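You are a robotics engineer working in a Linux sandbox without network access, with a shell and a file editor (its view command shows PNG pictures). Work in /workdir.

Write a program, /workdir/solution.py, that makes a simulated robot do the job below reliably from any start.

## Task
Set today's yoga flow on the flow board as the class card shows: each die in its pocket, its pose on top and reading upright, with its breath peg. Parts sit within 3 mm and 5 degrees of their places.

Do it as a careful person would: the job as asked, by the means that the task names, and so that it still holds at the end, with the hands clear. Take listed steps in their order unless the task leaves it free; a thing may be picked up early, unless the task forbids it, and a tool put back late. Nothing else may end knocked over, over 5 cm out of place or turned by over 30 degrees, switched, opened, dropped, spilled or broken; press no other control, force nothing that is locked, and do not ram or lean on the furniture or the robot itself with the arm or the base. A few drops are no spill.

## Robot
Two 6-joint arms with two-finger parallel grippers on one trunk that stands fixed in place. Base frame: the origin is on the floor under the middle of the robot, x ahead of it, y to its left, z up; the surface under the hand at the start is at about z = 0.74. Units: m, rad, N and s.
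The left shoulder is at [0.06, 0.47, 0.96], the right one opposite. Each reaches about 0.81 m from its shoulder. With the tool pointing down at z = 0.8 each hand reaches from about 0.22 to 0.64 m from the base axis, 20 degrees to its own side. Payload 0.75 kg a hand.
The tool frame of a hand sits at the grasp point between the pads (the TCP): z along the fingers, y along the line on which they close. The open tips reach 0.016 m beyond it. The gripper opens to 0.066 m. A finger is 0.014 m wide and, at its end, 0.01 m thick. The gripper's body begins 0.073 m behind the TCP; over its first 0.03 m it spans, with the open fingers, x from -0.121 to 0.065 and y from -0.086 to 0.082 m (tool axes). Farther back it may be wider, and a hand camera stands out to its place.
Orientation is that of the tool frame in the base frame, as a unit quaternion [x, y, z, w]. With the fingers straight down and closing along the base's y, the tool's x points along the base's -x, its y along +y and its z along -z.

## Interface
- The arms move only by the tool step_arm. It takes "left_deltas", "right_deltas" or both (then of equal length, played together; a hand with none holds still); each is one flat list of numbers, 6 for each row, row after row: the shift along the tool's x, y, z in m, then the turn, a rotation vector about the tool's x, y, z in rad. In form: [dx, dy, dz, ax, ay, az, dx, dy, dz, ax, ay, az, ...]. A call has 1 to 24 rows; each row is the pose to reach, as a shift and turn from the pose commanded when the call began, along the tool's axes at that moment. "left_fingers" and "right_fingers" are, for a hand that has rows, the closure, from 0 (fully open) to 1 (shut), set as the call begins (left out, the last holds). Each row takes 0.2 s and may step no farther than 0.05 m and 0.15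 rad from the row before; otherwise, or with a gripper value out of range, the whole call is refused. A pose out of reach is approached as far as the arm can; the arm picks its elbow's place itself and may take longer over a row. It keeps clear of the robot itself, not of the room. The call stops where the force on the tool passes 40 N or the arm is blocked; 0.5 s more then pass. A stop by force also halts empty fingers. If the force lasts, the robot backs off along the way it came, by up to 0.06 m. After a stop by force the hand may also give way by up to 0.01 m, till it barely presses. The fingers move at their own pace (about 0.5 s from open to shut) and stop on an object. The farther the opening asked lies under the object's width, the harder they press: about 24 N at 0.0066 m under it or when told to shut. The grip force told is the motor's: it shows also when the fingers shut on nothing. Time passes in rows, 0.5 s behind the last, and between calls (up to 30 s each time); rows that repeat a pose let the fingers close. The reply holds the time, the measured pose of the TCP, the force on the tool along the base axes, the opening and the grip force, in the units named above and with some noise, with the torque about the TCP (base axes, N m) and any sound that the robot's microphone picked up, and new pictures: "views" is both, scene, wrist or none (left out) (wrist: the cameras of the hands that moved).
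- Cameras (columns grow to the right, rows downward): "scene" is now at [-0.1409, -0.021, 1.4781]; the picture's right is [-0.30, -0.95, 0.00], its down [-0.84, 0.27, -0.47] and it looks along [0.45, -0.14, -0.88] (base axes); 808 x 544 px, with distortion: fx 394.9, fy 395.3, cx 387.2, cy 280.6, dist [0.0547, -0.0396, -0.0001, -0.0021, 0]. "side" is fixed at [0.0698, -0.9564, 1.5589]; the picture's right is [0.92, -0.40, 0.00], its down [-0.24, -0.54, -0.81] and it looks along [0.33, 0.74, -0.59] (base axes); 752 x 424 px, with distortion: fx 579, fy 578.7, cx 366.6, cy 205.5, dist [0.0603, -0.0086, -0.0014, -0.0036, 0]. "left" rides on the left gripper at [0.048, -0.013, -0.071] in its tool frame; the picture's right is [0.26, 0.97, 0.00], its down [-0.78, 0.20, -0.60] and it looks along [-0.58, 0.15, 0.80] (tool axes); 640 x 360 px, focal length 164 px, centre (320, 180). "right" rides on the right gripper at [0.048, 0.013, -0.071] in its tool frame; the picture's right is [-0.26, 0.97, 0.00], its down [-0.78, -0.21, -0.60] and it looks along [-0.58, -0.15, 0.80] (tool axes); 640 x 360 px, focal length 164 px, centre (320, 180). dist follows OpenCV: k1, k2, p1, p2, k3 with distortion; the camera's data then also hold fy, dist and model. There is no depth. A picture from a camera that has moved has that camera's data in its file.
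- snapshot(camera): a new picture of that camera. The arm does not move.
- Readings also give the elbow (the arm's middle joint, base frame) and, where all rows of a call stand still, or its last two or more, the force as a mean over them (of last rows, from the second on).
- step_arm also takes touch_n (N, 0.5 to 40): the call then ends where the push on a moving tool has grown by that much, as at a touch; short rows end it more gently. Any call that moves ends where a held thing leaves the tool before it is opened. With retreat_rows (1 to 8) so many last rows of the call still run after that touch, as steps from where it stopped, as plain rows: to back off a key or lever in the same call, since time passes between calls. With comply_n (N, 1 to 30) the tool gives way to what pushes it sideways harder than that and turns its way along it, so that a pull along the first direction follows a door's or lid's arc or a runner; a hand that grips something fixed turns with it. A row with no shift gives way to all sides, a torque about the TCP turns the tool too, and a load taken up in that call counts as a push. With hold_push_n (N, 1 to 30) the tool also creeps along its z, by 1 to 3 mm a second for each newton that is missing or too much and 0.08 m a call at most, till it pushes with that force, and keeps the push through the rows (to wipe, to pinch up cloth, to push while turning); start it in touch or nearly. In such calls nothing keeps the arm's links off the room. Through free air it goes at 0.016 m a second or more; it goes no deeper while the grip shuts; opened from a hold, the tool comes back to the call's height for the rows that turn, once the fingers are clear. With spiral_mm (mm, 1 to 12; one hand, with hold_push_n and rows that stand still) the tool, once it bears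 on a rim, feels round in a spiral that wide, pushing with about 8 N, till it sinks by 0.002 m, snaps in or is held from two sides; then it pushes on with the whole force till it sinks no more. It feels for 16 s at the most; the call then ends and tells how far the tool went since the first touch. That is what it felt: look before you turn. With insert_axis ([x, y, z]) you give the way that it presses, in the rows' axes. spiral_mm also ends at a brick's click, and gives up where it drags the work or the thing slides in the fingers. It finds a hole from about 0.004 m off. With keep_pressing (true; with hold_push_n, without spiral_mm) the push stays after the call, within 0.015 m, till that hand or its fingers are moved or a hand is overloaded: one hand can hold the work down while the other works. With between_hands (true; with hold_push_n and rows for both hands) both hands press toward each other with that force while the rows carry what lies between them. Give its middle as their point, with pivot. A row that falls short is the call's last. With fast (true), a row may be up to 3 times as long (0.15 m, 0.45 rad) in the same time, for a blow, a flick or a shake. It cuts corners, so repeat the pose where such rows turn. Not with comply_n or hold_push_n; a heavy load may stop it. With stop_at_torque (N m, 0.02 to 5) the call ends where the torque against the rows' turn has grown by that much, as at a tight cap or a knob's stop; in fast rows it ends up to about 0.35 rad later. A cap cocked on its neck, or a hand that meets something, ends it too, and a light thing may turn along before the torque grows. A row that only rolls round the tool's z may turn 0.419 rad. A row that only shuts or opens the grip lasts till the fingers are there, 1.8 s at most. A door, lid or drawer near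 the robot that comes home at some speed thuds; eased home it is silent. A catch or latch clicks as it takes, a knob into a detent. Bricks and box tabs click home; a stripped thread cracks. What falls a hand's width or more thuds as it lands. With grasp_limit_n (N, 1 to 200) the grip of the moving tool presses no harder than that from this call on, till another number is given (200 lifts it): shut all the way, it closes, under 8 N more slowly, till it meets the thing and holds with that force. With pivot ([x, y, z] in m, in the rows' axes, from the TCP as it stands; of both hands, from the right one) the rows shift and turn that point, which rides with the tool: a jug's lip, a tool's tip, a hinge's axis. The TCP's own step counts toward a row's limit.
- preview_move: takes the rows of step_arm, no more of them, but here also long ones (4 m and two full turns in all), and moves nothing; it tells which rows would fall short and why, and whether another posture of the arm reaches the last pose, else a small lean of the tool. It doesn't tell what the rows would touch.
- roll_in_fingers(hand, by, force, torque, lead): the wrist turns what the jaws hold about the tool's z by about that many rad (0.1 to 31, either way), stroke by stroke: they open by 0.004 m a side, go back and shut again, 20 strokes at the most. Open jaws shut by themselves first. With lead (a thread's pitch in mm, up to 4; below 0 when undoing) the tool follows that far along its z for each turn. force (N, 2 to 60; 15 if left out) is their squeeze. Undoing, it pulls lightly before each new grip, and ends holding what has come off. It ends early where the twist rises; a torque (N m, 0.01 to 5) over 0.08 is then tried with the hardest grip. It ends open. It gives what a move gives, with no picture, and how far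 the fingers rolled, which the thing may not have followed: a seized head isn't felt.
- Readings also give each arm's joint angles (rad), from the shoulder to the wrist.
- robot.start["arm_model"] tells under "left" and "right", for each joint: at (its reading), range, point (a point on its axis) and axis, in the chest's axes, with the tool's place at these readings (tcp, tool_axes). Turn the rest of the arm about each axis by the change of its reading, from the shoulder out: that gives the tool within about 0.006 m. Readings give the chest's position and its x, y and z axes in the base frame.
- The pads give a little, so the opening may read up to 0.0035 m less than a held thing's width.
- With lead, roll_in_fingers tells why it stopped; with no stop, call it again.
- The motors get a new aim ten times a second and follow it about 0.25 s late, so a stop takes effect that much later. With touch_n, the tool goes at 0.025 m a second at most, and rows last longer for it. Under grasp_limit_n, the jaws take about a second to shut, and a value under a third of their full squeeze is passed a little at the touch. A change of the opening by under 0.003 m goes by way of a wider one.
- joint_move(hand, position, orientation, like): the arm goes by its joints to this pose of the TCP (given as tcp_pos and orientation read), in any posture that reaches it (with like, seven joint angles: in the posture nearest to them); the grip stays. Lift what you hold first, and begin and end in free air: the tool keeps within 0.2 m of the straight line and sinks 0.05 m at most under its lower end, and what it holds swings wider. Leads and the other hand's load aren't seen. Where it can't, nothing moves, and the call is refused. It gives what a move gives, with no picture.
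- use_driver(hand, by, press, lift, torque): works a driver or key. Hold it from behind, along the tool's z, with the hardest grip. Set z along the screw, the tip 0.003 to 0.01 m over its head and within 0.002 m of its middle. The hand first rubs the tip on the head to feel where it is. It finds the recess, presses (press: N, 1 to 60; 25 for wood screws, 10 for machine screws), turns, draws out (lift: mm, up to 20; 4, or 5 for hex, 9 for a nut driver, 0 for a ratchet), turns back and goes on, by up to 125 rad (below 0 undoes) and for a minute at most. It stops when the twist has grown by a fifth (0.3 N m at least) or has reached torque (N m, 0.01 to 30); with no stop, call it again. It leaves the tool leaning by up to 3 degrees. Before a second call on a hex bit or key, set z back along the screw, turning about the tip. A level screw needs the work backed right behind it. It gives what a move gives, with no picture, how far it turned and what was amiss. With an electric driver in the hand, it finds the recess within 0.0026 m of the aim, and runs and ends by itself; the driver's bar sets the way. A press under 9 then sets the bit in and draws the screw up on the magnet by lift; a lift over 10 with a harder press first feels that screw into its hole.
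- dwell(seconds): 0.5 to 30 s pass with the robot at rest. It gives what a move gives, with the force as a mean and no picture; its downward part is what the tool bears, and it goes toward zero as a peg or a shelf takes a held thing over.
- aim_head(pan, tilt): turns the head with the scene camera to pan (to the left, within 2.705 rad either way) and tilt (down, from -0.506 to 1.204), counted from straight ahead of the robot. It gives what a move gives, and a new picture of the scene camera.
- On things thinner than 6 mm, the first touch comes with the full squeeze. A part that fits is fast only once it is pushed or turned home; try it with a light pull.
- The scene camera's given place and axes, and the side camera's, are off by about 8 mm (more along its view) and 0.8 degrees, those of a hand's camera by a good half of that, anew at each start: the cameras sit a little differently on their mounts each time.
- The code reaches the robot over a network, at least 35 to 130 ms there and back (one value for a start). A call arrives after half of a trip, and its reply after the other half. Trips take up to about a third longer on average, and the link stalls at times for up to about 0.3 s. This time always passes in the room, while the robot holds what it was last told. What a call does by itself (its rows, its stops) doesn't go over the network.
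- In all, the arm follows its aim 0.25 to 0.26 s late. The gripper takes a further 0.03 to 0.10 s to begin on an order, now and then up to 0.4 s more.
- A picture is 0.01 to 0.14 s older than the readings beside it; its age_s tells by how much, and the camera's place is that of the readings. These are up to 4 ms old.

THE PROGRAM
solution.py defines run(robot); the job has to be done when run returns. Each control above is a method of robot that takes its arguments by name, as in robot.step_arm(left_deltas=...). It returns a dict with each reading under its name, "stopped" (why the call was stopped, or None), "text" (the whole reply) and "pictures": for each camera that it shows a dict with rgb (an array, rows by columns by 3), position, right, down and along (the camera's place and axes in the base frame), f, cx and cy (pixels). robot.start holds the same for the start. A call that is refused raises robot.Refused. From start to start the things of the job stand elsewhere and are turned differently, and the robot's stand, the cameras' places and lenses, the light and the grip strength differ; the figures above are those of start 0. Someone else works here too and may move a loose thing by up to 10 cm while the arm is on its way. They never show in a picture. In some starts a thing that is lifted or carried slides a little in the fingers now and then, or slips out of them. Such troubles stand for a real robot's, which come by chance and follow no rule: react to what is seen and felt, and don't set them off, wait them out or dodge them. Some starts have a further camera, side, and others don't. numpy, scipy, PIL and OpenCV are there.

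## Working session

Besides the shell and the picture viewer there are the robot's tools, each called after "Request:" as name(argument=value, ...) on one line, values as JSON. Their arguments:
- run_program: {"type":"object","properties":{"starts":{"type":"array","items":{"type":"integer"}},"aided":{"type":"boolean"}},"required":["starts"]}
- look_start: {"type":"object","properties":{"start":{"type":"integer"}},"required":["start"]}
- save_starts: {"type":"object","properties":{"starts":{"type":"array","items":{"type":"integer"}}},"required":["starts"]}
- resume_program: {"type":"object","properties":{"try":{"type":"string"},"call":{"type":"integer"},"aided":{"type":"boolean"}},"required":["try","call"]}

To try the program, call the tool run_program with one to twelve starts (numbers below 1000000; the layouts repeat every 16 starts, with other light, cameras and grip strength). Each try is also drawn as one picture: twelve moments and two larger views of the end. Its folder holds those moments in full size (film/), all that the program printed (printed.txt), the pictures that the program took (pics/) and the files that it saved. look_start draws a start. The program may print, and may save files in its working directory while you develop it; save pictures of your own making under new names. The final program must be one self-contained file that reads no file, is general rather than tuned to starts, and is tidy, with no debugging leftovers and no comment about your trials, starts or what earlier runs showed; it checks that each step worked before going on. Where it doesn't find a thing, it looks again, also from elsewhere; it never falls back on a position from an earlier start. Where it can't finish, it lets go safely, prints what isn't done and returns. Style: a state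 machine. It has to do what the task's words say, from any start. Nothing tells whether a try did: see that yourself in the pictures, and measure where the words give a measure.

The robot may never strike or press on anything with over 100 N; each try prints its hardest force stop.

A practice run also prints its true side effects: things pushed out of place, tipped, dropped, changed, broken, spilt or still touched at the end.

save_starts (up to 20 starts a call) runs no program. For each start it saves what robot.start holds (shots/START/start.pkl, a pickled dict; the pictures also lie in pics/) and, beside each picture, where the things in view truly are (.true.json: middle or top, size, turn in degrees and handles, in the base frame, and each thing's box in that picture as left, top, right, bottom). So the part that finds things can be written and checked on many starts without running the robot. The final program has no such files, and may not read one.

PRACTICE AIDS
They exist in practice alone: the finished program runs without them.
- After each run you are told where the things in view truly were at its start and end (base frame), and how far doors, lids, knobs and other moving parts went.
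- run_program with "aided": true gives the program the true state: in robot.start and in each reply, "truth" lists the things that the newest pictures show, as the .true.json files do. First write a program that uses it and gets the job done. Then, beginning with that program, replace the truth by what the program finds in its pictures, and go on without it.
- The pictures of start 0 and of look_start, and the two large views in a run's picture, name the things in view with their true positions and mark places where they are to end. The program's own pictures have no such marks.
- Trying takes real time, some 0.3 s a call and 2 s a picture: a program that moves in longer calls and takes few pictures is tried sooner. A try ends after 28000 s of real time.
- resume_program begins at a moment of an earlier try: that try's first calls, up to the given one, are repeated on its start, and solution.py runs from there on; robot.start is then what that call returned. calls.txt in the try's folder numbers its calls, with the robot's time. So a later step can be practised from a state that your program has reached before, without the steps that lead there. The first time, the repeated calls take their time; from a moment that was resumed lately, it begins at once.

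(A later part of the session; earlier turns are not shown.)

```bash
cd /workdir && cat src/plan.py
```

```text
# ---------------------------------------------------------------- room for the hand

def box_points(low, high, spacing):
    """Points on the faces of a box."""
    points = grid(*[np.linspace(a, b, int(np.ceil((b - a) / spacing)) + 1) for a, b in zip(low, high)])
    return points[(np.isclose(points, low) | np.isclose(points, high)).any(1)]


def filled(corners, spacing):
    """Points that fill the convex body with these corners."""
    t = np.linspace(0, 1, 16)[:, None, None, None]
    points = np.r_[corners, (t * corners + (1 - t) * corners[:, None]).reshape(-1, 3)]
    return points[np.unique(np.round(points / spacing), axis=0, return_index=True)[1]]


@functools.lru_cache(None)
def gripper_points(hand, opening):
    """Points on the gripper, in the tool frame."""
    y = SIDE[hand] * 0.013
    boxes = HAND_BOXES + [((0.036, y - 0.015, -0.092), (0.066, y + 0.015, -0.064))]
    return np.concatenate([box_points(np.subtract(low, 0.004), np.add(high, 0.004), 0.013) for low, high in boxes] + [
        filled(finger_points(piece, opening, side), spacing) for side in (-1, 1)
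        for piece, spacing in zip(FINGER_PIECES, (0.005, 0.012, 0.012))])


class Terrain:
    """Height maps of what stands round about, grown by each of the margins. Loose parts also grow upward."""
    CELL, ORIGIN, SHAPE = 0.002, np.array([-0.1, -0.95]), (550, 950)

    def __init__(self, fixed, loose):
        self.maps = []
        for margin in RISK_BY_MARGIN:
            heights = np.full(self.SHAPE, TABLE, np.float32)
            bodies = [(corners[:, 2].max(), corners) for corners in fixed]
            bodies += [(corners[:, 2].max() + margin, corners) for corners in loose]
            for top, corners in sorted(bodies, key=lambda body: body[0]):
                outline = ((corners[:, None, :2] + margin * RING[::2, :2] - self.ORIGIN) / self.CELL).reshape(-1, 2)
                cv2.fillConvexPoly(heights, cv2.convexHull(np.round(outline[:, ::-1] * 4).astype(np.int32)), float(top), shift=2)
            self.maps.append(heights)

    def headroom(self, points):
        """Least height of the points over each map."""
        i, j = np.clip(((points[:, :2] - self.ORIGIN) / self.CELL + 0.5).astype(int), 0, np.subtract(self.SHAPE, 1)).T
        return [(points[:, 2] - heights[i, j]).min() for heights in self.maps]

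    def risk(self, points):
        return next((risk for risk, room in zip(RISK_BY_MARGIN.values(), self.headroom(points)) if room > -0.001), np.inf)


def strain(hand, q):
    """How awkward a posture is; without limit where the joints end or the hand's camera block would meet the forearm."""
    if q is None or (q > Q_HIGH).any() or (q < Q_LOW).any():
        return np.inf
    if q[4] > 1.3:
        forearm = (rz(-SIDE[hand] * q[5]) @ ry(-q[4]))[:, 2]
        if np.linalg.norm(np.cross(CAMERA_BLOCK + HAND * UP, forearm), axis=1)[CAMERA_BLOCK @ forearm < 0].min(initial=1) < 0.048:
            return np.inf
    near_ends = 0.6 * (max(q[1] - 1.1, 0) / 0.095) ** 2 + 0.4 * (max(0.8 - q[2], 0) / 0.42) ** 2 + 0.6 * max(0.6 - q[4], 0)
    return 0.05 * q[3] ** 2 + 0.01 * q[5] ** 2 + near_ends


def pose_cost(arm, G, opening, terrain):
    """The cost of bringing the tool straight down to G."""
    cost = strain(arm.hand, arm.joints(G))
    if cost < np.inf:
        cost = max(cost, strain(arm.hand, arm.joints(moved(G, HOVER * UP))))
    return cost + terrain.risk(apply(G, gripper_points(arm.hand, opening))) if cost < np.inf else cost


def joint_path(hand, stops):
    """Joint angles in even steps through the stops, each step short enough for one row."""
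    path = [stops[0]]
    for a, b in zip(stops, stops[1:]):
        poses = [fk(hand, q) for q in np.linspace(a, b, 9)]
        distance, angle = 8 * np.max([gap(A, B) for A, B in zip(poses, poses[1:])], 0)
        path.extend(np.linspace(a, b, int(np.ceil(max(distance / 0.028, angle / 0.105))) + 1)[1:])
    return path


def raised(arm, T, height):
    """Joint angles for the tool lifted to at least that height, and drawn toward the shoulder if it must be."""
    T = moved(T, max(0.0, height - T[2, 3]) * UP)
    inward = unit((SHOULDER[arm.hand] - T[:3, 3]) * [1, 1, 0])
    postures = (arm.joints(moved(T, k * 0.015 * inward)) for k in range(12))
    return next((q for q in postures if q is not None and q[2] > 0.33), None)


def route(arm, G, terrain, points):
    """The lowest way to G along which these points of the tool stay well above everything, or None."""
    def headroom(q):
        return terrain.headroom(apply(arm.placed(q), points))[0]

    goal = arm.joints(G)
    wanted = min(0.02, headroom(arm.q) - 0.003, headroom(goal) - 0.003)
    for height in (0.0, 0.84, 0.87, 0.9, 0.94, 1.0, 1.06):
        stops = [arm.q, raised(arm, arm.T, height), raised(arm, G, height), goal]
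        if all(q is not None for q in stops):
            path = joint_path(arm.hand, stops)
            if all(headroom(q) >= wanted and headroom((q + before) / 2) >= wanted and q[4] > 0.1
                   for before, q in zip(path, path[1:])):
                return path[1:]
    return None


# ---------------------------------------------------------------- series of grasps

class Kind:
    """What all dice or all pegs share. A hold is the attitude of a held part as seen from the hand's heading."""

    def __init__(self, name, sight, corners, sink, holds, spins, tilt_costs):
        self.name, self.sight, self.corners, self.sink, self.spins = name, sight, corners, sink, spins
        self.foot, self.radius = -corners[:, 2].min(), corners[:, 0].max()
        self.holds, self.widths, self.slacks, self.grip_costs, self.rest_costs = (np.array(column) for column in zip(*holds))
        self.tilts, self.tilt_costs = np.radians(list(tilt_costs)), np.array(list(tilt_costs.values()))
        marks = np.eye(3) if len(spins) == 1 else UP
        attitudes = np.round([rz(yaw) @ hold @ marks for yaw in YAWS for hold in self.holds], 2).reshape(len(YAWS) * len(holds), -1)
        self.rests = np.unique(attitudes + 0.0, axis=0, return_inverse=True)[1].reshape(len(YAWS), -1)
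        self.swings = [(h, t) + landing for h, hold in enumerate(self.holds) for t, tilt in enumerate(self.tilts)
                       for landing in self.landings(ry(tilt - np.pi) @ hold)]

    def opening(self, h):
        return min(self.widths[h] + 0.012, FULL_OPENING)

    def landings(self, R):
        """Holds and tilts in which a part with attitude R in the tool can be let go, and by what angle it then settles."""
        for t, tilt in enumerate(self.tilts):
            cosines = ((self.holds * (ry(np.pi - tilt) @ R)).sum((1, 2)) - 1) / 2
            h = int(cosines.argmax())
            angle = np.arccos(min(cosines[h], 1))
            if angle < self.slacks[h]:
                yield h, t, angle

    def grasps(self, W):
        """Holds, tilts and tool poses with which a part at pose W can be gripped."""
        frames = [(h, W[:3, :3] @ spin @ hold.T) for spin in self.spins for h, hold in enumerate(self.holds)]
        upmost = max(frame[2, 2] for _, frame in frames)
        return [(h, t, pose(frame @ ry(np.pi - tilt), W[:3, 3]) @ pose(p=-GRIP))
                for h, frame in frames if frame[2, 2] > upmost - 0.01 for t, tilt in enumerate(self.tilts)]

    def alike(self, A, B):
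        """Whether two sightings may be of a part that has not moved; a die looks much the same after half a turn."""
        spins = self.spins if len(self.spins) > 1 else (np.eye(3), rz(np.pi))
        return gap(A, B)[0] < 0.008 and min(gap(A @ pose(spin), B)[1] for spin in spins) < 0.3

    def gripped(self, H):
        """The pose in the tool that the closing fingers give a part: in their middle, and a peg square to them."""
        axis = unit(H[:3, 2] * (1, 0, 1))
        return pose(H[:3, :3] if len(self.spins) == 1 else ry(np.arctan2(axis[0], axis[2])), H[:3, 3] * (1, 0, 1))

    def resting(self, R, place):
        """The pose with attitude R in which the part touches the table at this place."""
        return pose(R, (place[0], place[1], TABLE - (self.corners @ R[2]).min()))


YAWS = np.arange(24) * np.pi / 12
DIE = Kind("die", sight_die, DIE_CORNERS, POCKET_DEPTH,
           [(turn, 0.04, 0.55, 0.0, 0.0) for turn in TURNS] + [(rz(np.pi / 4) @ turn, 0.055, 0.2, 1.5, 0.0) for turn in TURNS],
           [np.eye(3)], {-30: 0.1, -15: 0.05, 0: 0.02, 15: 0.0, 30: 0.0, 45: 0.05, 55: 0.15})
PEG = Kind("peg", sight_peg, np.r_[HEAD_CORNERS, STEM_CORNERS], -STEM_END - HEAD_HALF,
           [(ry(k * np.pi / 2), 2 * HEAD_RADIUS, 0.16, 0.0, cost) for k, cost in enumerate((1.0, 0.0, 0.5, 0.0))],
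           [rz(yaw) for yaw in YAWS], {-40: 0.4, -30: 0.3, 0: 0.2, 15: 0.05, 30: 0.0, 40: 0.1, 50: 0.3, 60: 0.5})


def settling_cost(angle):
    return 2.0 * angle ** 2


class Planner:
    """The cheapest series of grasps that brings a part to its goal, by way of free spots on the table where need be."""

    def __init__(self, arms, terrain, kind, goal, spots, shunned):
        self.arms, self.terrain, self.kind, self.goal, self.spots, self.shunned = arms, terrain, kind, goal, spots, shunned
        finish = np.full((len(arms), len(kind.holds), len(kind.tilts)), np.inf)
        for h, t, G in kind.grasps(goal):
            finish[:, h, t] = np.minimum(finish[:, h, t], [self.cost(arm, G, h) + kind.tilt_costs[t] for arm in arms])
        self.direct = self.by_swinging(finish, 0.01)
        self.held, self.parked = self.direct, None

    def cost(self, arm, G, h):
        cost = pose_cost(arm, G, self.kind.opening(h), self.terrain)
        for hand, failed in self.shunned if cost < np.inf else []:
            distance, angle = gap(G, failed)
            cost += 0.7 * (hand == arm.hand and distance < 0.02 and angle < 0.4)
        return cost

    def by_swinging(self, ends, slack):
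        """The cost to go of each hold and tilt, given that of letting go in each."""
        held = np.full_like(ends, np.inf)
        for h, t, h2, t2, angle in self.kind.swings:
            if angle < slack:
                held[:, h, t] = np.minimum(held[:, h, t], ends[:, h2, t2] + settling_cost(angle))
        return held

    def add_spots(self):
        """Lets the plan set the part down and take it anew. The axes are arm, spot, yaw, hold and tilt."""
        kind = self.kind
        if self.parked is not None or not len(self.spots):
            return
        reach = np.array([[[[self.cost(arm, tool(kind.resting(kind.holds[1], spot)[:3, 3], yaw, tilt) @ pose(p=-GRIP), 0)
                             for tilt in kind.tilts] for yaw in YAWS] for spot in self.spots] for arm in self.arms])
        reach = (reach + kind.tilt_costs)[:, :, :, None]
        for _ in range(3):
            taken = (reach + (self.held + kind.grip_costs[:, None])[:, None, None]).min((0, 4))
            best = np.stack([taken[:, kind.rests == k].min(1) for k in range(kind.rests.max() + 1)], 1)
            self.parked = reach + (best[:, kind.rests] + REGRASP_COST + kind.rest_costs)[None, ..., None]
            self.held = np.minimum(self.direct, self.by_swinging(self.parked.min((1, 2)), np.inf))

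    def pick(self, W, near=None, relieved=None):
        """The cost of the whole plan, and the arm, the tool pose and the hold of its first grasp.

        A grasp `near` to hand is preferred, and an arm that the other has just `relieved` is avoided."""
        def first(arm, G, h, t):
            handy = near is not None and arm is near[0] and gap(G, near[1])[1] < 0.2
            return self.cost(arm, G, h) + self.kind.grip_costs[h] + self.kind.tilt_costs[t] - 0.3 * handy + 4 * (arm is relieved)

        def cheapest():
            options = [(self.held[a, h, t] + first(arm, G, h, t), arm, G, h)
                       for h, t, G in self.kind.grasps(W) for a, arm in enumerate(self.arms) if self.held[a, h, t] < np.inf]
            return min(options, key=lambda option: option[0], default=(np.inf, None, None, None))

        if cheapest()[0] > REGRASP_COST + 0.3:
            self.add_spots()
        return cheapest()

    def put(self, arm, H, h):
        """Where to bring the part that the arm holds at H: its pose there (None if nowhere), and whether that is its goal."""
        kind = self.kind
        options = [(self.cost(arm, moved(W @ inv(H), 0.003 * UP), h), W, True) for W in (self.goal @ pose(spin) for spin in kind.spins)]
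        if min(cost for cost, _, _ in options) > REGRASP_COST + 0.3:
            self.add_spots()
        for h2, t, angle in kind.landings(H[:3, :3]) if self.parked is not None else []:
            R = kind.holds[h2] if angle < 0.2 else ry(np.pi - kind.tilts[t]) @ H[:3, :3]
            costs = np.minimum(self.parked[self.arms.index(arm), :, :, h2, t], 50) + settling_cost(angle)
            for index in np.argsort(costs, None)[:40 if costs.min() < 50 else None]:
                s, k = np.unravel_index(index, costs.shape)
                W = kind.resting(rz(YAWS[k]) @ R, self.spots[s])
                options.append((costs[s, k] + 0.5 * self.cost(arm, W @ inv(H), h), W, False))
        cost, W, final = min(options, key=lambda option: option[0])
        return W if cost < np.inf else None, final


def filling_order(arms, terrain, board, places):
    """Tables by the set of filled places (a bit each) and the next place: what filling it costs, and what it costs the rest."""
    count = len(places)
    sets = np.arange(2 ** count)
    members = (sets[:, None] >> np.arange(count)) & 1
    ways = []
    for place in places:
        kind = place.kind
        costs = [(pose_cost(arm, G, kind.opening(h), terrain) + kind.tilt_costs[t] + kind.grip_costs[h], arm, G, h)
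                 for h, t, G in kind.grasps(board @ place.P) for arm in arms]
        ways.append([(cost, apply(G, gripper_points(arm.hand, kind.opening(h)))) for cost, arm, G, h in costs if cost < np.inf])
    risks = [np.zeros((len(options), count)) for options in ways]
    for j, other in enumerate(places):
        obstacle = Terrain([], [apply(board @ other.P, other.kind.corners)])
        for i, options in enumerate(ways):
            risks[i][:, j] = [min(obstacle.risk(points), 10) for _, points in options]
    step = np.zeros((len(sets), count))
    for i, options in enumerate(ways):
        step[:, i] = np.min([cost + (members * row).max(1) for (cost, _), row in zip(options, risks[i])] + [np.full(len(sets), 10)], 0)
    is_die = np.array([place.kind is DIE for place in places])
    total = step + 0.1 * np.outer(~members[:, is_die].all(1), ~is_die) + np.where(members, np.inf, 0)
    to_go = np.zeros(len(sets))
    for filled_set in sets[-2::-1]:
        total[filled_set] += to_go[filled_set | 1 << np.arange(count)]
        to_go[filled_set] = total[filled_set].min()
    return step, total - to_go[:, None]
```

```bash
cd /workdir && sed -n 1,270p src/job.py
```

```text
# ---------------------------------------------------------------- the job

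class State(enum.Enum):
    READ, SURVEY, CALIBRATE, SEARCH, CHOOSE, APPROACH, GRASP, CARRY, SET_DOWN, INSERT, CHECK, RECOVER, FINISH, DONE = range(14)


class Part:
    """A loose die or peg and its pose, as last seen."""

    def __init__(self, kind, colour, W):
        self.kind, self.colour, self.W = kind, colour, W

    def __str__(self):
        return f"{self.colour} {self.kind.name}"

    @property
    def corners(self):
        return apply(self.W, self.kind.corners)


class Place:
    """A pocket or a hole, with the part that belongs there and that part's pose P on the board."""

    def __init__(self, kind, colour, P, name):
        self.kind, self.colour, self.P, self.name = kind, colour, P, name
        self.filled, self.tries = False, 0

    def seat(self, board, W):
        """The pose in this place that is nearest to W: a peg may keep its spin."""
        goal = board @ self.P
        if self.kind is PEG:
            spin = goal[:3, :3].T @ W[:3, :3]
            goal = goal @ pose(rz(np.arctan2(spin[1, 0] - spin[0, 1], spin[0, 0] + spin[1, 1])))
        return goal

    def shows_filled(self, view, board):
        T = inv(view.T) @ board @ self.P
        if self.kind is DIE:
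            return ink_score(view, T, self.colour, view.blocked) > 0.25
        return sample(view.colour(self.colour), view.pixels(apply(T, HEAD_CORNERS * 0.7))).max() > 0.5


def places_of(flow):
    pockets = [Place(DIE, colour, pose(FACES[face].T, pocket_point(slot) + (DIE_HALF - POCKET_DEPTH) * UP), f"pocket {slot + 1}")
               for slot, (colour, face, _) in enumerate(flow)]
    return pockets + [Place(PEG, breath, pose(p=hole_point(slot) + HEAD_HALF * UP), f"hole {slot + 1}")
                      for slot, (_, _, breath) in enumerate(flow)]


def card_strips(card):
    return [apply(card, grid((-CARD_WIDTH / 2, CARD_WIDTH / 2), (s, s + 0.02), (0, -0.1 * (s > 0))))
            for s in np.arange(0, CARD_LENGTH, 0.02)]


def within(frame, half):
    """A test of whether points lie over the rectangle of this size round the frame's origin."""
    return lambda points: (np.abs(apply(inv(frame), points)[..., :2]) < half).all(-1)


class Job:
    """Each state is a method that does its step, checks it, and returns the next state or raises a Setback."""

    def __init__(self, robot):
        self.robot = robot
        self.arms = [Arm(robot, hand) for hand in SIDE]
        self.lens, self.gain = np.eye(4), 1.0
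        self.board = self.card = self.holder = self.order = None
        self.places, self.loose, self.woodwork, self.spots, self.shunned = [], [], [], [], []
        self.arm = self.part = self.place = self.planner = self.G = self.H = self.hold = self.view = None
        self.searches = self.calibrations = 0

    def run(self):
        state, setbacks = State.READ, 0
        while state is not State.DONE:
            try:
                state = getattr(self, state.name.lower())()
            except (Setback, self.robot.Refused) as setback:
                print(f"{state.name}: {setback}")
                setbacks += 1
                state = State.RECOVER if setbacks < MAX_SETBACKS else State.FINISH if setbacks < MAX_SETBACKS + 3 else State.DONE
        undone = [place.name for place in self.places if not place.filled] if self.places else ["the whole flow"]
        print("Not done: " + ", ".join(undone) if undone else "The flow is set.")

    # ------------------------------------------------------------ what is known of the table

    def seated(self, kinds=(DIE, PEG)):
        return [Part(p.kind, p.colour, self.board @ p.P) for p in self.places if p.filled and p.kind in kinds]

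    def terrain(self, without=None):
        fixed = [ROBOT_PLATE, apply(self.board, corners_of(BOARD_HALF))] + card_strips(self.card) + self.woodwork
        return Terrain(fixed, [part.corners for part in self.loose + self.seated() if part is not without])

    def levels(self, kind):
        """The heights on which a part may rest, each with where that holds."""
        on_board = within(self.board, BOARD_HALF[:2] + 0.005)
        inside = within(self.board, BOARD_HALF[:2])
        area = within(pose(p=np.r_[WORK_AREA.mean(0), 0]), np.ptp(WORK_AREA, axis=0) / 2)
        levels = [(TABLE, lambda points: area(points) & ~inside(points)), (BOARD_TOP, on_board)]
        if kind is DIE:
            levels.append((BOARD_TOP - POCKET_DEPTH, within(self.board @ pose(p=(0, POCKET_V, 0)), (0.18, 0.008))))
        if self.holder is not None:
            levels.append((self.holder[2, 3], within(self.holder, HOLDER_HALF[:2])))
        return levels

    def parts_in(self, view, farthest):
        """The dice and pegs that show in the view and have not been seated."""
        filled = [part.colour for part in self.seated([DIE])]
        dice = [(colour,) + find_die(view, colour, self.levels(DIE)) for colour in DICE if colour not in filled]
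        parts = [Part(DIE, colour, W) for colour, score, W in dice if score > 0.35]
        for colour in BREATHS:
            pegs = [Part(PEG, colour, W) for _, W in find_pegs(view, colour, self.levels(PEG), farthest)
                    if all(gap(W, peg.W)[0] > 0.016 for peg in self.seated([PEG]))]
            parts += pegs[:self.wanted(colour)]
        return parts

    def wanted(self, colour):
        return sum(place.colour == colour and not place.filled for place in self.places)

    def missing(self):
        return {place.colour for place in self.places
                if sum(part.colour == place.colour for part in self.loose) < self.wanted(place.colour)}

    def fit_board(self, view, starts, prior, pivot, expected):
        dice = [(place.colour, place.P) for place in self.places if place.filled and place.kind is DIE]
        match = set_board_matches(view, dice, [part.corners for part in self.loose + self.seated([PEG])])
        return max((fit_pose(view, T, match, (9, 6, 4, 3, 2, 2), prior, pivot, expected) for T in starts), key=lambda fit: fit.count)

    def head_view(self, pan, tilt):
        picture = self.robot.aim_head(pan=pan, tilt=tilt)["pictures"]["scene"]
        if not self.places:
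            self.gain = table_gain(View(picture, picture_pose(picture)))
        return View(picture, picture_pose(picture) @ self.lens, self.gain)

    # ------------------------------------------------------------ moves and looks that the states share

    def travel(self, arm, G, opening, held=None, H=None):
        points = gripper_points(arm.hand, opening)
        if held is not None:
            points = np.r_[points, apply(H, filled(held.kind.corners, 0.008))]
        path = route(arm, G, self.terrain(held), points)
        if path is None:
            raise Setback("no free way there")
        arm.follow(path, opening=None if held else opening)

    def park(self, arm):
        G = tool(PARK[arm.hand])
        if gap(arm.T, G)[0] > 0.03:
            if arm.T[2, 3] < 1.02:
                self.travel(arm, G, FULL_OPENING)
            arm.swing(G)

    def look_at_part(self):
        """Takes a picture, blocks out what stands before the part, and gives the share of the part that this hides."""
        view = self.view = self.arm.look()
        own, before = np.zeros_like(view.blocked), np.zeros_like(view.blocked)
        view.draw(own, apply(inv(view.T), self.part.corners))
        for other in self.loose + self.seated():
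            if gap(other.W, view.T)[0] < gap(self.part.W, view.T)[0] - 0.02:
                view.draw(before, apply(inv(view.T) @ other.W, 1.1 * other.kind.corners))
        view.blocked |= before & cv2.dilate(own, np.ones((15, 15), np.uint8))
        return (own & before).sum() / (own.sum() + 1)

    def locate(self):
        """Finds the part at rest near where it is believed to be."""
        self.look_at_part()
        part, view = self.part, self.view
        if part.kind is DIE:
            score, T = sight_die(view, inv(view.T) @ part.W, part.colour, belief(0.006, 0.1), [])
            found = [(score, view.T @ T) if score > 0.5 else find_die(view, part.colour, self.levels(DIE))]
        else:
            found = find_pegs(view, part.colour, self.levels(PEG), 0.3)
        found = [W for score, W in found if score > 0.4 and gap(W, part.W)[0] < 0.007 + part.kind.radius]
        if not found:
            raise Setback(f"the {part} is not where it was")
        part.W = levelled(found[0]) if gap(found[0], levelled(found[0]))[1] < 0.12 else found[0]

    def sight_held(self, settled=False):
        """Looks at the part in the fingers. Once its pose there is settled, only a clear slide changes it."""
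        arm, part = self.arm, self.part
        if abs(arm.width - part.kind.widths[self.hold]) > 0.007:
            raise Setback(f"the {part} is not in the fingers")
        part.W = arm.T @ self.H
        if self.look_at_part() > 0.25:
            return
        slides = grid((-0.006, 0, 0.006), [0], (-0.006, 0, 0.006), [0], (-0.3, 0, 0.3), [0]) @ np.kron(np.eye(2), arm.mount[:3, :3])
        prior = belief((0.004, 0.0015, 0.004), (0.04, 0.08, 0.04), arm.mount[:3, :3].T)
        score, T = part.kind.sight(self.view, inv(arm.mount) @ self.H, part.colour, prior, slides)
        if score < 0.35:
            raise Setback(f"the {part} does not sit in the fingers as it should")
        if not settled or not close(arm.mount @ T, self.H, 0.0025, 0.08):
            self.H = arm.mount @ T
        part.W = arm.T @ self.H

    def sight_board(self, board, shift, turn):
        """The board's pose as the hand's last picture has it."""
        T = inv(self.view.T) @ board
        fit = self.fit_board(self.view, [T], belief(shift, turn), inv(self.arm.mount)[:3, 3], T)
        if fit.support < 0.25 or fit.count < 20:
            raise Setback("the board does not show where it was")
        return self.view.T @ fit.T

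    def let_go(self):
        """Opens the fingers a little and lifts them off the part."""
        arm, part = self.arm, self.part
        arm.fingers(part.kind.opening(self.hold))
        self.H = None
        arm.glide(moved(arm.T, HOVER * UP), step=0.012)

    # ------------------------------------------------------------ the states

    def read(self):
        """Finds the board, which also trues up the head's camera, and reads the class card."""
        for arm in self.arms:
            arm.swing(tool(PARK[arm.hand]))
        for aim in HEAD_AIMS * 2:
            view = self.head_view(*aim)
            fits = find_board(view, 0.012)
            if fits and fits[0].support > 0.7:
                self.board = levelled(view.T @ fits[0].T)
                self.board[:3, 3] = view.on_plane(view.project(self.board[:3, 3]), BOARD_TOP)
                truly = self.board @ inv(fits[0].T)
                self.lens, view.T = self.lens @ inv(view.T) @ truly, truly
                self.card, flow = read_card(view)
                if flow:
                    self.places = places_of(flow)
                    return State.SURVEY
        print("The board or the class card was not found.")
        return State.FINISH

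    def survey(self):
        """Takes stock of the table with the hands out of the way."""
        for arm in self.arms:
            self.park(arm)
        view = self.head_view(*HEAD_AIMS[0])
        self.track_board(view)
        for place in self.places:
            place.filled = bool(place.filled and place.shows_filled(view, self.board))
        before, self.loose = self.loose, self.parts_in(view, 2.0)
        for part in self.loose:
            for old in before:
                if old.colour == part.colour and part.kind.alike(old.W, part.W):
                    part.W = old.W
        known = [apply(self.board, corners_of(BOARD_HALF))] + [part.corners for part in self.loose + self.seated()]
        self.holder, others = find_woodwork(view, known)
        self.woodwork = [np.r_[points, points + 0.075 * UP] for points in others]
        if self.holder is not None:
            self.woodwork.append(apply(self.holder, corners_of(HOLDER_HALF)))
        self.spots = free_spots(view)
        return State.CALIBRATE if self.able_arms() != self.arms and self.calibrations < 2 else State.CHOOSE

    def track_board(self, view):
        T = inv(view.T) @ self.board
        starts = [T]
        for _ in range(2):
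            prior = resting_belief(view, (0.02, 0.02, 0.0005), (0.002, 0.002, 0.1))
            fit = max((self.fit_board(view, [start], prior, start[:3, 3], start) for start in starts), key=lambda fit: fit.count)
            if fit.support > 0.6:
                if not close(fit.T, T, 0.002, 0.007):
                    self.board, self.order = levelled(view.T @ fit.T), None
                return
            W = slab_guess(view, view.colour("wood"), BOARD_HALF)[1]
            starts = [inv(view.T) @ W @ pose(rz(np.pi * (W[:3, 0] @ self.board[:3, 0] < 0)))]

    def calibrate(self):
        """Learns each arm's offsets from its views of the board in several postures."""
        self.calibrations += 1
        for arm in self.arms:
            for G in self.board_outlooks(arm):
```

```bash
cd /workdir && sed -n 270,530p src/job.py
```

```text
            for G in self.board_outlooks(arm):
                if arm.lessons < 4:
                    self.take_over(arm)
                    self.travel(arm, G, FULL_OPENING)
                    view = arm.look()
                    T, pivot = inv(view.T) @ self.board, inv(arm.mount)[:3, 3]
                    starts = likely_turns(view, T, pivot, 0.11) if arm.lessons < 2 else [T]
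                    fit = self.fit_board(view, starts, belief(0.012, 0.08), pivot, T)
                    if fit.support > 0.6:
                        arm.learn(self.board, fit, pivot)
        return State.CHOOSE if self.able_arms() == self.arms else State.SURVEY

    def board_outlooks(self, arm):
        """Tool poses from which the hand's camera sees the board, drawn toward the shoulder as far as they must be."""
        terrain = self.terrain()
        along = self.board[:3, 0] * np.sign(self.board[1, 0]) * -SIDE[arm.hand]
        for u, height, yaw, tilt in CALIBRATION:
            p = self.board[:3, 3] + u * along + (-0.07, 0, height)
            outward = unit((p - SHOULDER[arm.hand]) * (1, 1, 0))
            poses = (tool(p - back * outward, heading(outward) / 2 + yaw, np.radians(tilt)) for back in np.arange(8) * 0.03)
            yield from itertools.islice((G for G in poses if pose_cost(arm, moved(G, -0.03 * UP), FULL_OPENING, terrain) < 1), 1)

    def able_arms(self):
        return [arm for arm in self.arms if arm.lessons >= 2]

    def search(self):
        """Looks for the missing parts with the head turned elsewhere, then with the hands' cameras from above."""
        self.searches += 1
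        for view, farthest in self.search_views():
            for part in self.parts_in(view, farthest):
                if part.colour in self.missing() and all(gap(part.W, other.W)[0] > 0.018 for other in self.loose):
                    self.loose.append(part)
            if not self.missing():
                break
        return State.CHOOSE

    def search_views(self):
        for arm in self.arms:
            self.park(arm)
        for aim in HEAD_AIMS[1:]:
            yield self.head_view(*aim), 2.0
        for arm in self.able_arms():
            self.take_over(arm)
            for x, y in grid((0.5, 0.33), (0.3, 0.12, -0.05)) * (1, -SIDE[arm.hand]):
                G = tool((x, y, 0.93), heading((x, y, 0) - SHOULDER[arm.hand]), 0.4)
                if pose_cost(arm, G, FULL_OPENING, self.terrain()) < 1:
                    self.travel(arm, G, FULL_OPENING)
                    yield arm.look(), 0.4

    def take_over(self, arm):
        """Makes this arm the working one."""
        self.park(next(other for other in self.arms if other is not arm))
        self.arm = arm

    def partners(self):
        """For each open place its loose part, if seen: pegs go where one arm can take them, and stay where they sit."""
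        def cost(place, part):
            ends = np.array([part.W[:3, 3], (self.board @ place.P)[:3, 3]])
            stretch = min((np.maximum(np.linalg.norm(ends - SHOULDER[hand], axis=1) - 0.6, 0) ** 2).sum() for hand in SIDE)
            return 100 * (place.colour != part.colour) + stretch - (np.linalg.norm(ends[0] - ends[1]) < 0.008)

        places = [place for place in self.places if not place.filled]
        costs = np.reshape([cost(place, part) for place in places for part in self.loose], (len(places), len(self.loose)))
        return {places[i]: self.loose[j] for i, j in zip(*linear_sum_assignment(costs)) if costs[i, j] < 50}

    def choose(self):
        """Picks the next place: one that leaves room for the others, and whose part is easy to fetch as things stand."""
        if not self.able_arms():
            print("Neither hand's camera makes out the board.")
            return State.FINISH
        if self.missing() and self.searches < 1:
            return State.SEARCH
        if self.order is None:
            bare = Terrain([ROBOT_PLATE, apply(self.board, corners_of(BOARD_HALF))] + card_strips(self.card), [])
            self.order = filling_order(self.able_arms(), bare, self.board, self.places)
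        step, regret = (table[sum(place.filled << i for i, place in enumerate(self.places))] for table in self.order)
        regret = regret + [0.4 * place.tries for place in self.places]
        partners, best = self.partners(), np.inf
        for i in np.argsort(regret):
            place = self.places[i]
            part, goal = partners.get(place), self.board @ place.P
            if part is None or place.tries >= TRIES or best < regret[i] + 0.35 or any(
                    gap(other.W, goal)[0] < other.kind.radius + place.kind.radius for other in self.loose if other is not part):
                continue
            planner = Planner(self.able_arms(), self.terrain(part), part.kind, goal, self.spots, self.shunned)
            overturn = np.arccos(np.clip(part.W[2, :3] @ goal[2, :3], -1, 1))
            excess = regret[i] + max(planner.pick(part.W)[0] - step[i] - overturn, 0)
            if excess < best:
                best, self.place, self.part, self.planner = excess, place, part, planner
        if best < np.inf:
            self.place.tries += 1
            return State.APPROACH
        return State.SEARCH if self.missing() and self.searches < 3 else State.FINISH

    def approach(self):
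        """Brings a hand over the part and makes sure of its pose."""
        part, near, relieved = self.part, None, None
        for _ in range(5):
            cost, arm, G, self.hold = self.planner.pick(part.W, near, relieved)
            if cost == np.inf:
                raise Setback(f"no way to grip the {part}")
            self.G = G
            if near is not None and arm is near[0] and close(G, near[1], 0.012, 0.25):
                return State.GRASP
            self.take_over(arm)
            self.travel(arm, moved(G, HOVER * UP), part.kind.opening(self.hold))
            self.locate()
            if near is not None and arm is not near[0]:
                relieved = near[0]
            near = (arm, G)
            if self.is_seated():
                return State.SURVEY
        raise Setback(f"the {part} does not keep its place")

    def is_seated(self):
        """Whether the part, as just seen, sits in its place; if so, the place is filled. Depth is seen less well than the rest."""
        part, place = self.part, self.place
        if gap(part.W, self.board @ place.P)[0] > 0.012:
            return False
        seat = place.seat(self.sight_board(self.board, 0.005, 0.03), part.W)
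        miss, ray = part.W[:3, 3] - seat[:3, 3], unit(seat[:3, 3] - self.view.T[:3, 3])
        if abs(miss @ ray) < 0.006 and np.linalg.norm(np.cross(miss, ray)) < 0.0025 and gap(part.W, seat)[1] < 0.09:
            place.filled, self.searches = True, 0
            self.loose.remove(part)
        return place.filled

    def grasp(self):
        """Lowers the hand, shuts it and lifts the part."""
        arm, part, G = self.arm, self.part, self.G
        self.shunned.append((arm.hand, G))
        arm.glide(moved(G, 0.035 * UP), G, step=0.01)
        if gap(arm.T, G)[0] > 0.007:
            raise Setback("the hand does not get down to the part")
        arm.fingers(0.0, rows=5)
        if abs(arm.width - part.kind.widths[self.hold]) > 0.005:
            raise Setback(f"the fingers missed the {part}")
        self.H = part.kind.gripped(inv(arm.T) @ part.W)
        arm.glide(moved(arm.T, HOVER * UP), step=0.015)
        self.sight_held()
        self.shunned.pop()
        return State.CARRY

    def carry(self):
        """Takes the part to above its place, or above a free spot where it is set down to be gripped anew."""
        arm = self.arm
        for _ in range(4):
            goal, final = self.planner.put(arm, self.H, self.hold)
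            if goal is None:
                raise Setback("no way to put the part down")
            self.G = goal @ inv(self.H)
            self.travel(arm, moved(self.G, HOVER * UP), self.part.kind.opening(self.hold), self.part, self.H)
            self.sight_held()
            if close(goal @ inv(self.H), self.G, 0.01, 0.12):
                self.G = goal @ inv(self.H) if final else moved(self.G, (goal[2, 3] - (self.G @ self.H)[2, 3]) * UP)
                return State.INSERT if final else State.SET_DOWN
        raise Setback("the part keeps sliding in the fingers")

    def set_down(self):
        arm, part = self.arm, self.part
        arm.glide(moved(self.G, 0.02 * UP), self.G, step=0.008)
        W = arm.T @ self.H
        self.let_go()
        part.W = part.kind.resting(levelled(W)[:3, :3], W[:3, 3])
        self.locate()
        self.place.tries += 0.25
        return State.APPROACH if self.place.tries < TRIES else State.SURVEY

    def insert(self):
        """Dabs the part at its place, each time corrected by the last miss, until it sinks in; then seats it and lets go."""
        arm, part, place, sink = self.arm, self.part, self.place, self.part.kind.sink
        board = self.sight_board(self.board, 0.005, 0.03)
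        if gap(board @ place.P, self.board @ place.P)[0] > 0.012:
            raise Setback("the board has moved")
        bias = np.zeros(3)

        def over(height, shift):
            """The tool's pose with the part's foot so high over the rim."""
            return moved(place.seat(board, arm.T @ self.H), (sink + height) * board[:3, 2] + shift) @ inv(self.H)

        def felt_depth():
            return (over(0, bias)[:3, 3] - arm.T[:3, 3]) @ board[:3, 2]

        def seen_miss():
            """From the middle of the rim to the part's foot."""
            nonlocal board
            self.sight_held(settled=True)
            with contextlib.suppress(Setback):
                board = self.sight_board(board, 0.002, 0.015)
            rim = moved(board @ place.P, (sink - part.kind.foot) * board[:3, 2])[:3, 3]
            return apply(part.W @ inv(place.seat(board, part.W)), rim - sink * board[:3, 2]) - rim

        arm.glide(over(0.025, bias), over(0.008, bias), step=0.012)
        bias -= 0.6 * (seen_miss() - 0.008 * board[:3, 2])
        inward = unit((SHOULDER[arm.hand] - part.W[:3, 3]) * (1, 1, 0))
        for hop in range(HOPS):
            dither = 0.0006 * inward + 0.0004 * np.sqrt(hop) * rz(2.4 * hop)[:, 0]
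            arm.glide(*(over(height, bias + dither) for height in (0.008, 0.004, -0.006)), step=0.004)
            if felt_depth() > 0.003:
                arm.glide(over(-sink - 0.001, bias), step=0.003)
            depth, miss = felt_depth(), seen_miss()
            height = miss @ board[:3, 2]
            if depth > 0.006 and height < -0.006:
                self.let_go()
                part.W = place.seat(board, part.W)
                return State.CHECK
            if part.kind is PEG and height > -0.006:
                ray = part.W[:3, 3] - self.view.T[:3, 3]
                miss = miss - ray * (height + 0.0003) / (ray @ board[:3, 2])
            bias -= 0.55 * (miss - dither) * (1, 1, 0) + np.clip(depth - 0.001, -0.002, 0.002) * UP
            arm.glide(moved(arm.T, (0.008 + max(depth, 0)) * UP), step=0.005)
        raise Setback(f"the {part} does not go into {place.name}")

    def check(self):
        self.locate()
        if not self.is_seated():
            print(f"CHECK: the {self.part} does not sit in {self.place.name}")
        return State.SURVEY

    def recover(self):
        """Frees the hand after a setback; a part that it still holds is first put on the table."""
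        arm = self.arm
        if arm is not None:
            if arm.stopped:
                arm.swing(moved(arm.T, 0.02 * UP))
            if self.H is not None and 0.008 < arm.width < 0.06:
                self.put_away()
            self.H = None
            arm.fingers(max(0.03, min(arm.width + 0.012, FULL_OPENING)))
            stop = raised(arm, arm.T, min(arm.T[2, 3] + HOVER, 1.06))
            if stop is not None:
                arm.glide(arm.placed(stop), step=0.012)
        return State.SURVEY if self.places else State.FINISH

    def put_away(self):
        arm, part, H = self.arm, self.part, self.H
        self.H = None
        terrain, opening = self.terrain(part), part.kind.opening(self.hold)
        goals = [part.kind.resting(rz(yaw) @ (arm.T @ H)[:3, :3], spot) @ inv(H) for spot in self.spots for yaw in YAWS]
        cost, k = min(((pose_cost(arm, G, opening, terrain) + gap(G, arm.T)[0], k) for k, G in enumerate(goals)), default=(np.inf, 0))
        if cost < np.inf:
            arm.glide(moved(arm.T, 0.02 * UP), step=0.01)
            self.travel(arm, moved(goals[k], HOVER * UP), opening, part, H)
            arm.glide(goals[k], step=0.008)

    def finish(self):
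        if self.H is not None:
            self.recover()
        for arm in self.arms:
            self.park(arm)
        return State.DONE


def run(robot):
    Job(robot).run()
```

```bash
cd /workdir && cat exp/e13.py exp/trace.py ed.py runlog.py stats.py pics.py dev.py
```

```text
_insert=Job.insert
RNG=np.random.default_rng(1)
def stir(r,n,turns,z0,z1):
    a0=RNG.uniform(0,6.28); m=int(n*turns)
    return [(z0+(z1-z0)*(k+1)/m, r*min(1,(k+1)/2)*rz(a0+k*2*np.pi/n)[:,0]) for k in range(m)]+[(z1,0*UP)]
VARIANTS={'plain':lambda:[(-.006,0*UP)],'deep':lambda:[(-.008,0*UP),(-.012,0*UP)],'c15':lambda:stir(.0015,12,1,-.004,-.007),'c22':lambda:stir(.0022,12,1,-.004,-.007),'d15':lambda:stir(.0015,8,2,-.003,-.008)}
def trial_insert(self):
    arm,part,place,sink=self.arm,self.part,self.place,self.part.kind.sink
    board=self.sight_board(self.board,.005,.03); bias=np.zeros(3)
    def over(height,shift): return moved(place.seat(board,arm.T@self.H),(sink+height)*board[:3,2]+shift)@inv(self.H)
    def felt(): return (over(0,bias)[:3,3]-arm.T[:3,3])@board[:3,2]
    def seen_miss():
        nonlocal board
        self.sight_held(settled=True)
        with contextlib.suppress(Setback): board=self.sight_board(board,.002,.015)
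        rim=moved(board@place.P,(sink-part.kind.foot)*board[:3,2])[:3,3]
        return apply(part.W@inv(place.seat(board,part.W)),rim-sink*board[:3,2])-rim
    arm.glide(over(.025,bias),over(.008,bias),step=.012); seen_miss()
    if place.tries<2:
      for size in (0,.0015):
        err=size*rz(RNG.uniform(0,6.28))[:,0]
        for name in RNG.permutation(list(VARIANTS)):
            B0=board@place.P; H0=self.H
            rows=[(.008,0*UP),(.004,0*UP),(0,0*UP),(-.003,0*UP)]+VARIANTS[name]()
            arm.follow([q for q in (arm.joints(over(h,err+s)) for h,s in rows)])
            d=felt(); F=arm.reply[arm.hand+'_force']
            arm.glide(moved(arm.T,(.008+max(d,0))*UP),step=.005); seen_miss()
            say('TRIAL',part.kind.name,'D' if self.hold>=24 else 'S',name,size*1e3,'%.1f'%(d*1e3),'%.1f'%(gap(B0,board@place.P)[0]*1e3),'%.1f'%(gap(H0,self.H)[0]*1e3),desc(arm,arm.T),F)
    arm.glide(over(.04,bias),step=.012); self.sight_held(); self.board=levelled(board) if gap(board,self.board)[0]>.004 else self.board
    return _insert(self)
Job.insert=trial_insert


# ======== development trace
import pickle, time, traceback
np.set_printoptions(precision=1,suppress=True,linewidth=200,sign=' ')
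LOG=[]; NOTE=[]
def say(*a): NOTE.append(' '.join(str(x) for x in a))
class Spy:
    def __init__(s,r): s.r=r; s.start=r.start; s.Refused=r.Refused; s.t=0; s.n=0; s.things=[]; s.log('start',{},r.start)
    def log(s,n,k,r):
        s.t=r.get('t',s.t); s.things=r.get('truth') or s.things; r=dict(r)
        r['pictures']={c:{x:y for x,y in p.items() if x!='rgb'} for c,p in (r.get('pictures') or {}).items()}; LOG.append((s.n,n,k,r))
    def __getattr__(s,n):
        def f(**k):
            try: r=getattr(s.r,n)(**k)
            except s.Refused as e: LOG.append((s.n,n,k,str(e))); raise
            s.n+=1; s.log(n,k,r)
            if r.get('stopped'): say('    STOP',s.n,r['stopped'])
            m=[l for l in r.get('text','').split('\n') if 'sound' in l or 'heard' in l]
            if m: say('    SOUND',s.n,m)
            return r
        return f
def mm(v): return np.array2string(np.asarray(v)*1e3)
def dg(R): return np.array2string(np.degrees(rotvec(R[:3,:3])))
def desc(a,G):
    z=G[:3,2]; y=G[:3,1]; yaw=heading(np.cross(y,UP)); tilt=np.degrees(np.arctan2(z@rz(yaw)[:,0],-z[2]))
    return '%s(%d,%d)@%s'%(a.hand[0].upper(),np.degrees(yaw),round(tilt),(G[:3,3]*1e3).round().astype(int))
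def wrapped(name,after):
    f=getattr(Job,name)
    def g(self,*a,**k):
        before=None if self.part is None else self.part.W.copy()
        try: r=f(self,*a,**k)
        except (Setback,self.robot.Refused) as e: say('  !!',name,'#%d'%self.robot.n,e); raise
        after(self,r,before,*a); return r
    setattr(Job,name,g)
def st(name,extra=lambda j:''):
    wrapped(name,lambda j,r,b:say('%s #%d t=%.0f ->%s %s'%(name,j.robot.n,j.robot.t,r.name,extra(j))))
st('read'); st('calibrate'); st('recover'); st('finish'); st('search'); st('set_down'); st('insert'); st('check',lambda j:j.place.filled)
st('survey',lambda j:'%s board %s %.1f spots %d'%(' '.join(p.colour[:3]+('_' if p.kind is PEG and abs(p.W[2,2])<.5 else '') for p in j.loose),mm(j.board[:2,3]),np.degrees(heading(j.board[:3,0])),len(j.spots)))
st('choose',lambda j:'' if j.part is None else '=========== %s %s at %s'%(j.place.name,j.part.colour,mm(j.part.W[:3,3])))
st('approach',lambda j:desc(j.arm,j.G)+' hold %d'%j.hold)
st('grasp',lambda j:'w %.1f'%(j.arm.width*1e3)); st('carry',lambda j:desc(j.arm,j.G))
wrapped('locate',lambda j,r,b:say('    locate #%d'%j.robot.n,mm(j.part.W[:3,3]-b[:3,3]),dg(j.part.W@inv(b)) if j.part.kind is DIE else j.part.W[:3,2]*10))
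def _held(j,r,b,*a):
    H=j.arm.mount@ST[-1] if ST else j.H; e=''
    if getattr(j,'_H',None) is not None and j._n==j.place.tries and j._p is j.part:
        D=j._H; e='d %s %s'%(mm(H[:3,3]-D[:3,3]),dg(H@inv(D)) if j.part.kind is DIE else np.degrees(np.cross(D[:3,2],H[:3,2])))
    j._H,j._n,j._p=H,j.place.tries,j.part; j._last='H %s %s %s'%(mm(H[:3,3]),e,SC[-1])
    if sys._getframe(2).f_code.co_name!='seen_miss': say('    held #%d'%j.robot.n,j._last)
wrapped('sight_held',_held)
def _board(j,r,b,*a):
    B=r; f=FB[-1]; S=j.place.seat(B,j.part.W); foot=(0,0,-j.part.kind.foot); off=j.part.W[:3,:3]@(j.part.W[:3,:3].T@S[:3,:3]@foot if j.part.kind is DIE and 0 else np.array(foot))+j.part.W[:3,3]-apply(S,np.array(foot))
    say('    board #%d %.2f/%d'%(j.robot.n,f.support,f.count),'loc',mm((B@j.place.P-j.board@j.place.P)[:3,3]),'off',mm(off),dg(j.part.W@inv(S)),'F',j.arm.reply[j.arm.hand+'_force'],j._last if sys._getframe(2).f_code.co_name=='seen_miss' else SC[-1])
wrapped('sight_board',_board)
import sys
FB=[]; _fb=Job.fit_board
def _f2(j,*a): FB.append(_fb(j,*a)); return FB[-1]
Job.fit_board=_f2
_glide=Arm.glide
def _g(a,*goals,**k):
    _glide(a,*goals,**k)
    if sys._getframe(1).f_code.co_name in ('insert','grasp','set_down'): say('      glide #%d'%a.robot.n,'lag',mm(a.T[:3,3]-goals[-1][:3,3]),'z %.1f'%(a.T[2,3]*1e3))
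Arm.glide=_g
SC=['']; ST=[]
for _k in (DIE,PEG):
    def _s(*a,_f=_k.sight):
        s,T=_f(*a); SC.append('s%.2f'%s); ST.append(T) 
        if s<=.4: say('    poor sight %.2f'%s)
        return s,T
    _k.sight=_s
_lp=Job.look_at_part
def _lp2(j):
    s=_lp(j); CASES.append(dict(n=j.robot.n,why=sys._getframe(1).f_code.co_name,hand=j.arm.hand,T=j.arm.T,mount=j.arm.mount,gain=j.arm.gain,width=j.arm.width,H=j.H,kind=j.part.kind.name,colour=j.part.colour,W=j.part.W,board=j.board,place=j.place.name,filled=[p.filled for p in j.places],loose=[(p.kind.name,p.colour,p.W) for p in j.loose],holder=j.holder))
    if s>.05: say('    hidden %.2f'%s)
    return s
Job.look_at_part=_lp2; CASES=[]
_learn=Arm.learn
def _l(a,B,f,pv):
    e=untwist(inv(a.T)@B@inv(f.T)@inv(a.mount)); say('    cal',a.hand,mm(e[:3]),np.degrees(e[3:]),'%.2f/%d'%(f.support,f.count)); _learn(a,B,f,pv)
Arm.learn=_l
def verdict(spy):
    T=spy.aim_head(pan=.1,tilt=.9)['truth']; b=[t for t in T if t['name']=='flow board'][0]; B=pose(rz(np.radians(b['yaw'])),b['centre']); bad=[]
    for s,(c,p) in enumerate(zip(DICE,'blue orange orange blue blue orange'.split())):
        for nm,X in ((c+' pose die',pocket_point(s)+.021*UP),(p+' breath peg',hole_point(s)+.0175*UP)):
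            if not any(t['name']==nm and np.linalg.norm(apply(B,X)-t['centre'])<.004 and abs(apply(B,X)[2]-t['centre'][2])<.0016 and t['tilt']<4 and ('peg' in nm or abs(wrap(t['yaw']-b['yaw'],360))<4) for t in T): bad.append((s+1,nm))
    print('VERDICT',bad or 'ok')
def run(robot):
    spy=Spy(robot); t0=time.time()
    try:
        Job(spy).run()
        if robot.start.get('truth') is not None: verdict(spy)
    except Exception: say(traceback.format_exc()); print(traceback.format_exc()[-1500:])
    finally:
        print('calls',spy.n,'t',spy.t,'real %.0f cpu %.0f'%(time.time()-t0,time.process_time()))
        if 'replay' in vars(robot): print('\n'.join(NOTE[-robot.replay:]))
        else: pickle.dump(LOG,open('log.pkl','wb')); pickle.dump(CASES,open('cases.pkl','wb')); open('trace.txt','w').write('\n'.join(NOTE)+'\n')
def sub(f,a,b,n=1):
    s=open(f).read(); assert a in s,(f,a); open(f,'w').write(s.replace(a,b) if n==0 else s.replace(a,b,n))
def between(f,a,b,new):
    s=open(f).read(); i=s.index(a); j=s.index(b,i) if b else len(s); open(f,'w').write(s[:i]+new+s[j:])
import pickle,glob,cv2,numpy as np
def load(run):
    """log entries with picture file names filled in: [(n,name,kwargs,reply)]"""
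    run=glob.glob('runs/'+run)[0] if not run.startswith('runs/') else run
    L=pickle.load(open(run+'/log.pkl','rb'))
    files=sorted(glob.glob(run+'/pics/*.png'),key=lambda f:int(f.split('/')[-1].split('_')[0]))
    files=[f for f in files if not f.split('/')[-1].startswith('000_')]
    i=0
    for n,name,k,r in L:
        if isinstance(r,str): continue
        for c,p in r['pictures'].items():
            if name=='start': p['file']=f'{run}/pics/000_{c}.png'
            else:
                assert files[i].endswith(c+'.png'),(n,name,files[i]); p['file']=files[i]; i+=1
    return L
def withrgb(p):
    p=dict(p); p['rgb']=cv2.imread(p['file'])[...,::-1].copy(); return p
def picture(L,n):
    for m,name,k,r in L:
        if m==n and not isinstance(r,str) and r['pictures']: return withrgb(next(iter(r['pictures'].values())))
class Replay:
    class Refused(Exception): pass
    def __init__(s,run,last=10**9):
        s.L=load(run); s.i=1; s.last=last; s.start=s.fill(s.L[0][3]); s.n=0
    def fill(s,r):
        r=dict(r); r['pictures']={c:withrgb(p) for c,p in r['pictures'].items()}; return r
    def __getattr__(s,name):
        def f(**k):
            if s.i>=len(s.L) or s.n>=s.last: raise StopIteration
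            n,nm,kk,r=s.L[s.i]; s.i+=1
            assert nm==name,(n,nm,name)
            if isinstance(r,str): raise s.Refused(r)
            s.n=n; return s.fill(r)
        return f
import sys,re,glob
for run in sorted(sum((glob.glob('runs/'+a) for a in sys.argv[1:]),[])):
    out=[]; cur=None
    for l in open(run+'/trace.txt'):
        if '=====' in l and 'APPROACH' in l: w=l.split('= ')[1].split(); cur=[w[0][0]+w[1]+w[2][:3]]; out.append(cur); hops=0
        elif cur is None: continue
        elif l.startswith('approach') and 'GRASP' in l: cur.append(re.search(r'[LR]\(.*?\)',l)[0]+('D' if int(l.split()[-1])>=24 else ''))
        elif l.startswith('carry'): cur[-1]+='>'+re.search(r'\(.*?\)',l)[0]; hops=-1
        elif l.startswith('    board') and ' H [' in l: hops+=1
        elif l.startswith('insert'): cur.append('h%d'%hops)
        elif l.startswith('  !!') and l.split()[1] in 'approach grasp carry set_down insert check recover survey'.split(): cur.append('!!'+' '.join(l.split()[1:])[:60])
        elif l.startswith('check') and 'False' in l: cur.append('!!unseated')
    print(run); print('\n'.join('   '+' '.join(c) for c in out))
import sys,glob,cv2
from mont import mont
from runlog import *
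L=load(sys.argv[1]); ims=[]
for n in sys.argv[4:]:
    im=picture(L,int(n))['rgb'][...,::-1].copy()
    if im.shape[1]!=640: im=cv2.resize(im[100:370,130:610],(640,360),interpolation=cv2.INTER_CUBIC)
    cv2.putText(im,n,(5,20),0,.7,(0,255,255),2); ims.append(im)
mont(ims,int(sys.argv[2]),'v/a.png',float(sys.argv[3]))
import pickle,json,glob,sys,time
from mont import mont
import os
for _m in ['head','ink','geo','vis','see','survey','arm','plan','job']:
    if os.path.exists(f'src/{_m}.py'): exec(compile(open(f'src/{_m}.py').read(),f'src/{_m}.py','exec'))
np.set_printoptions(precision=1,suppress=True,linewidth=200,sign=' ')
def rd(r,h): return pose(Rotation.from_quat(r[h+'_orientation']).as_matrix(), r[h+'_tcp_pos'])
def canvas(view,z=2): return cv2.resize(np.clip(view.rgb[...,::-1],0,255).astype(np.uint8),None,fx=z,fy=z,interpolation=cv2.INTER_CUBIC)
def dots(im,uv,col,z=2,r=1):
    for u in uv:
        if np.abs(u).max()<3000: cv2.circle(im,(int((u[0]+.5)*z*8-4),int((u[1]+.5)*z*8-4)),r*8,col,-1,shift=3)
def looks(runs,tags=None):
    """yield (run, tag, hand, View, state, truth) for logged wrist looks"""
    for run in runs:
        L=pickle.load(open(run+'/log.pkl','rb')); pic=None
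        for tag,n,k,r in L:
            if n=='snapshot': pic=r
            if n=='state' and (tags is None or tag in tags):
                h=k['hand']; v=View(pic['pictures'][h],k['T']@k['mount'],k['gain']); v.block_fingers(k['mount'],k['width'])
                yield run,tag,h,v,k,pic.get('truth')
def surveys(runs):
    for run in runs:
        L=pickle.load(open(run+'/log.pkl','rb'))
        for tag,n,k,r in L:
            if n=='aim_head': yield run,r['pictures']['scene'],r.get('truth')
def layout(s):
    out={}
    for f in sorted(glob.glob(f'shots/{s%16}/pics/*.true.json')):
        d=json.load(open(f))
        for t in (d if isinstance(d,list) else d['things']): out[(t['name'],tuple(t['centre']))]=t
    return list(out.values())
from runlog import load,picture
def cases(pattern,test=lambda c:True):
    for run in sorted(glob.glob('runs/'+pattern)):
        L=load(run)
        for c in pickle.load(open(run+'/cases.pkl','rb')):
            c['run']=run
            if test(c):
                v=View(picture(L,c['n']),c['T']@c['mount'],c['gain']); v.block_fingers(c['mount'],c['width']); yield c,v
```

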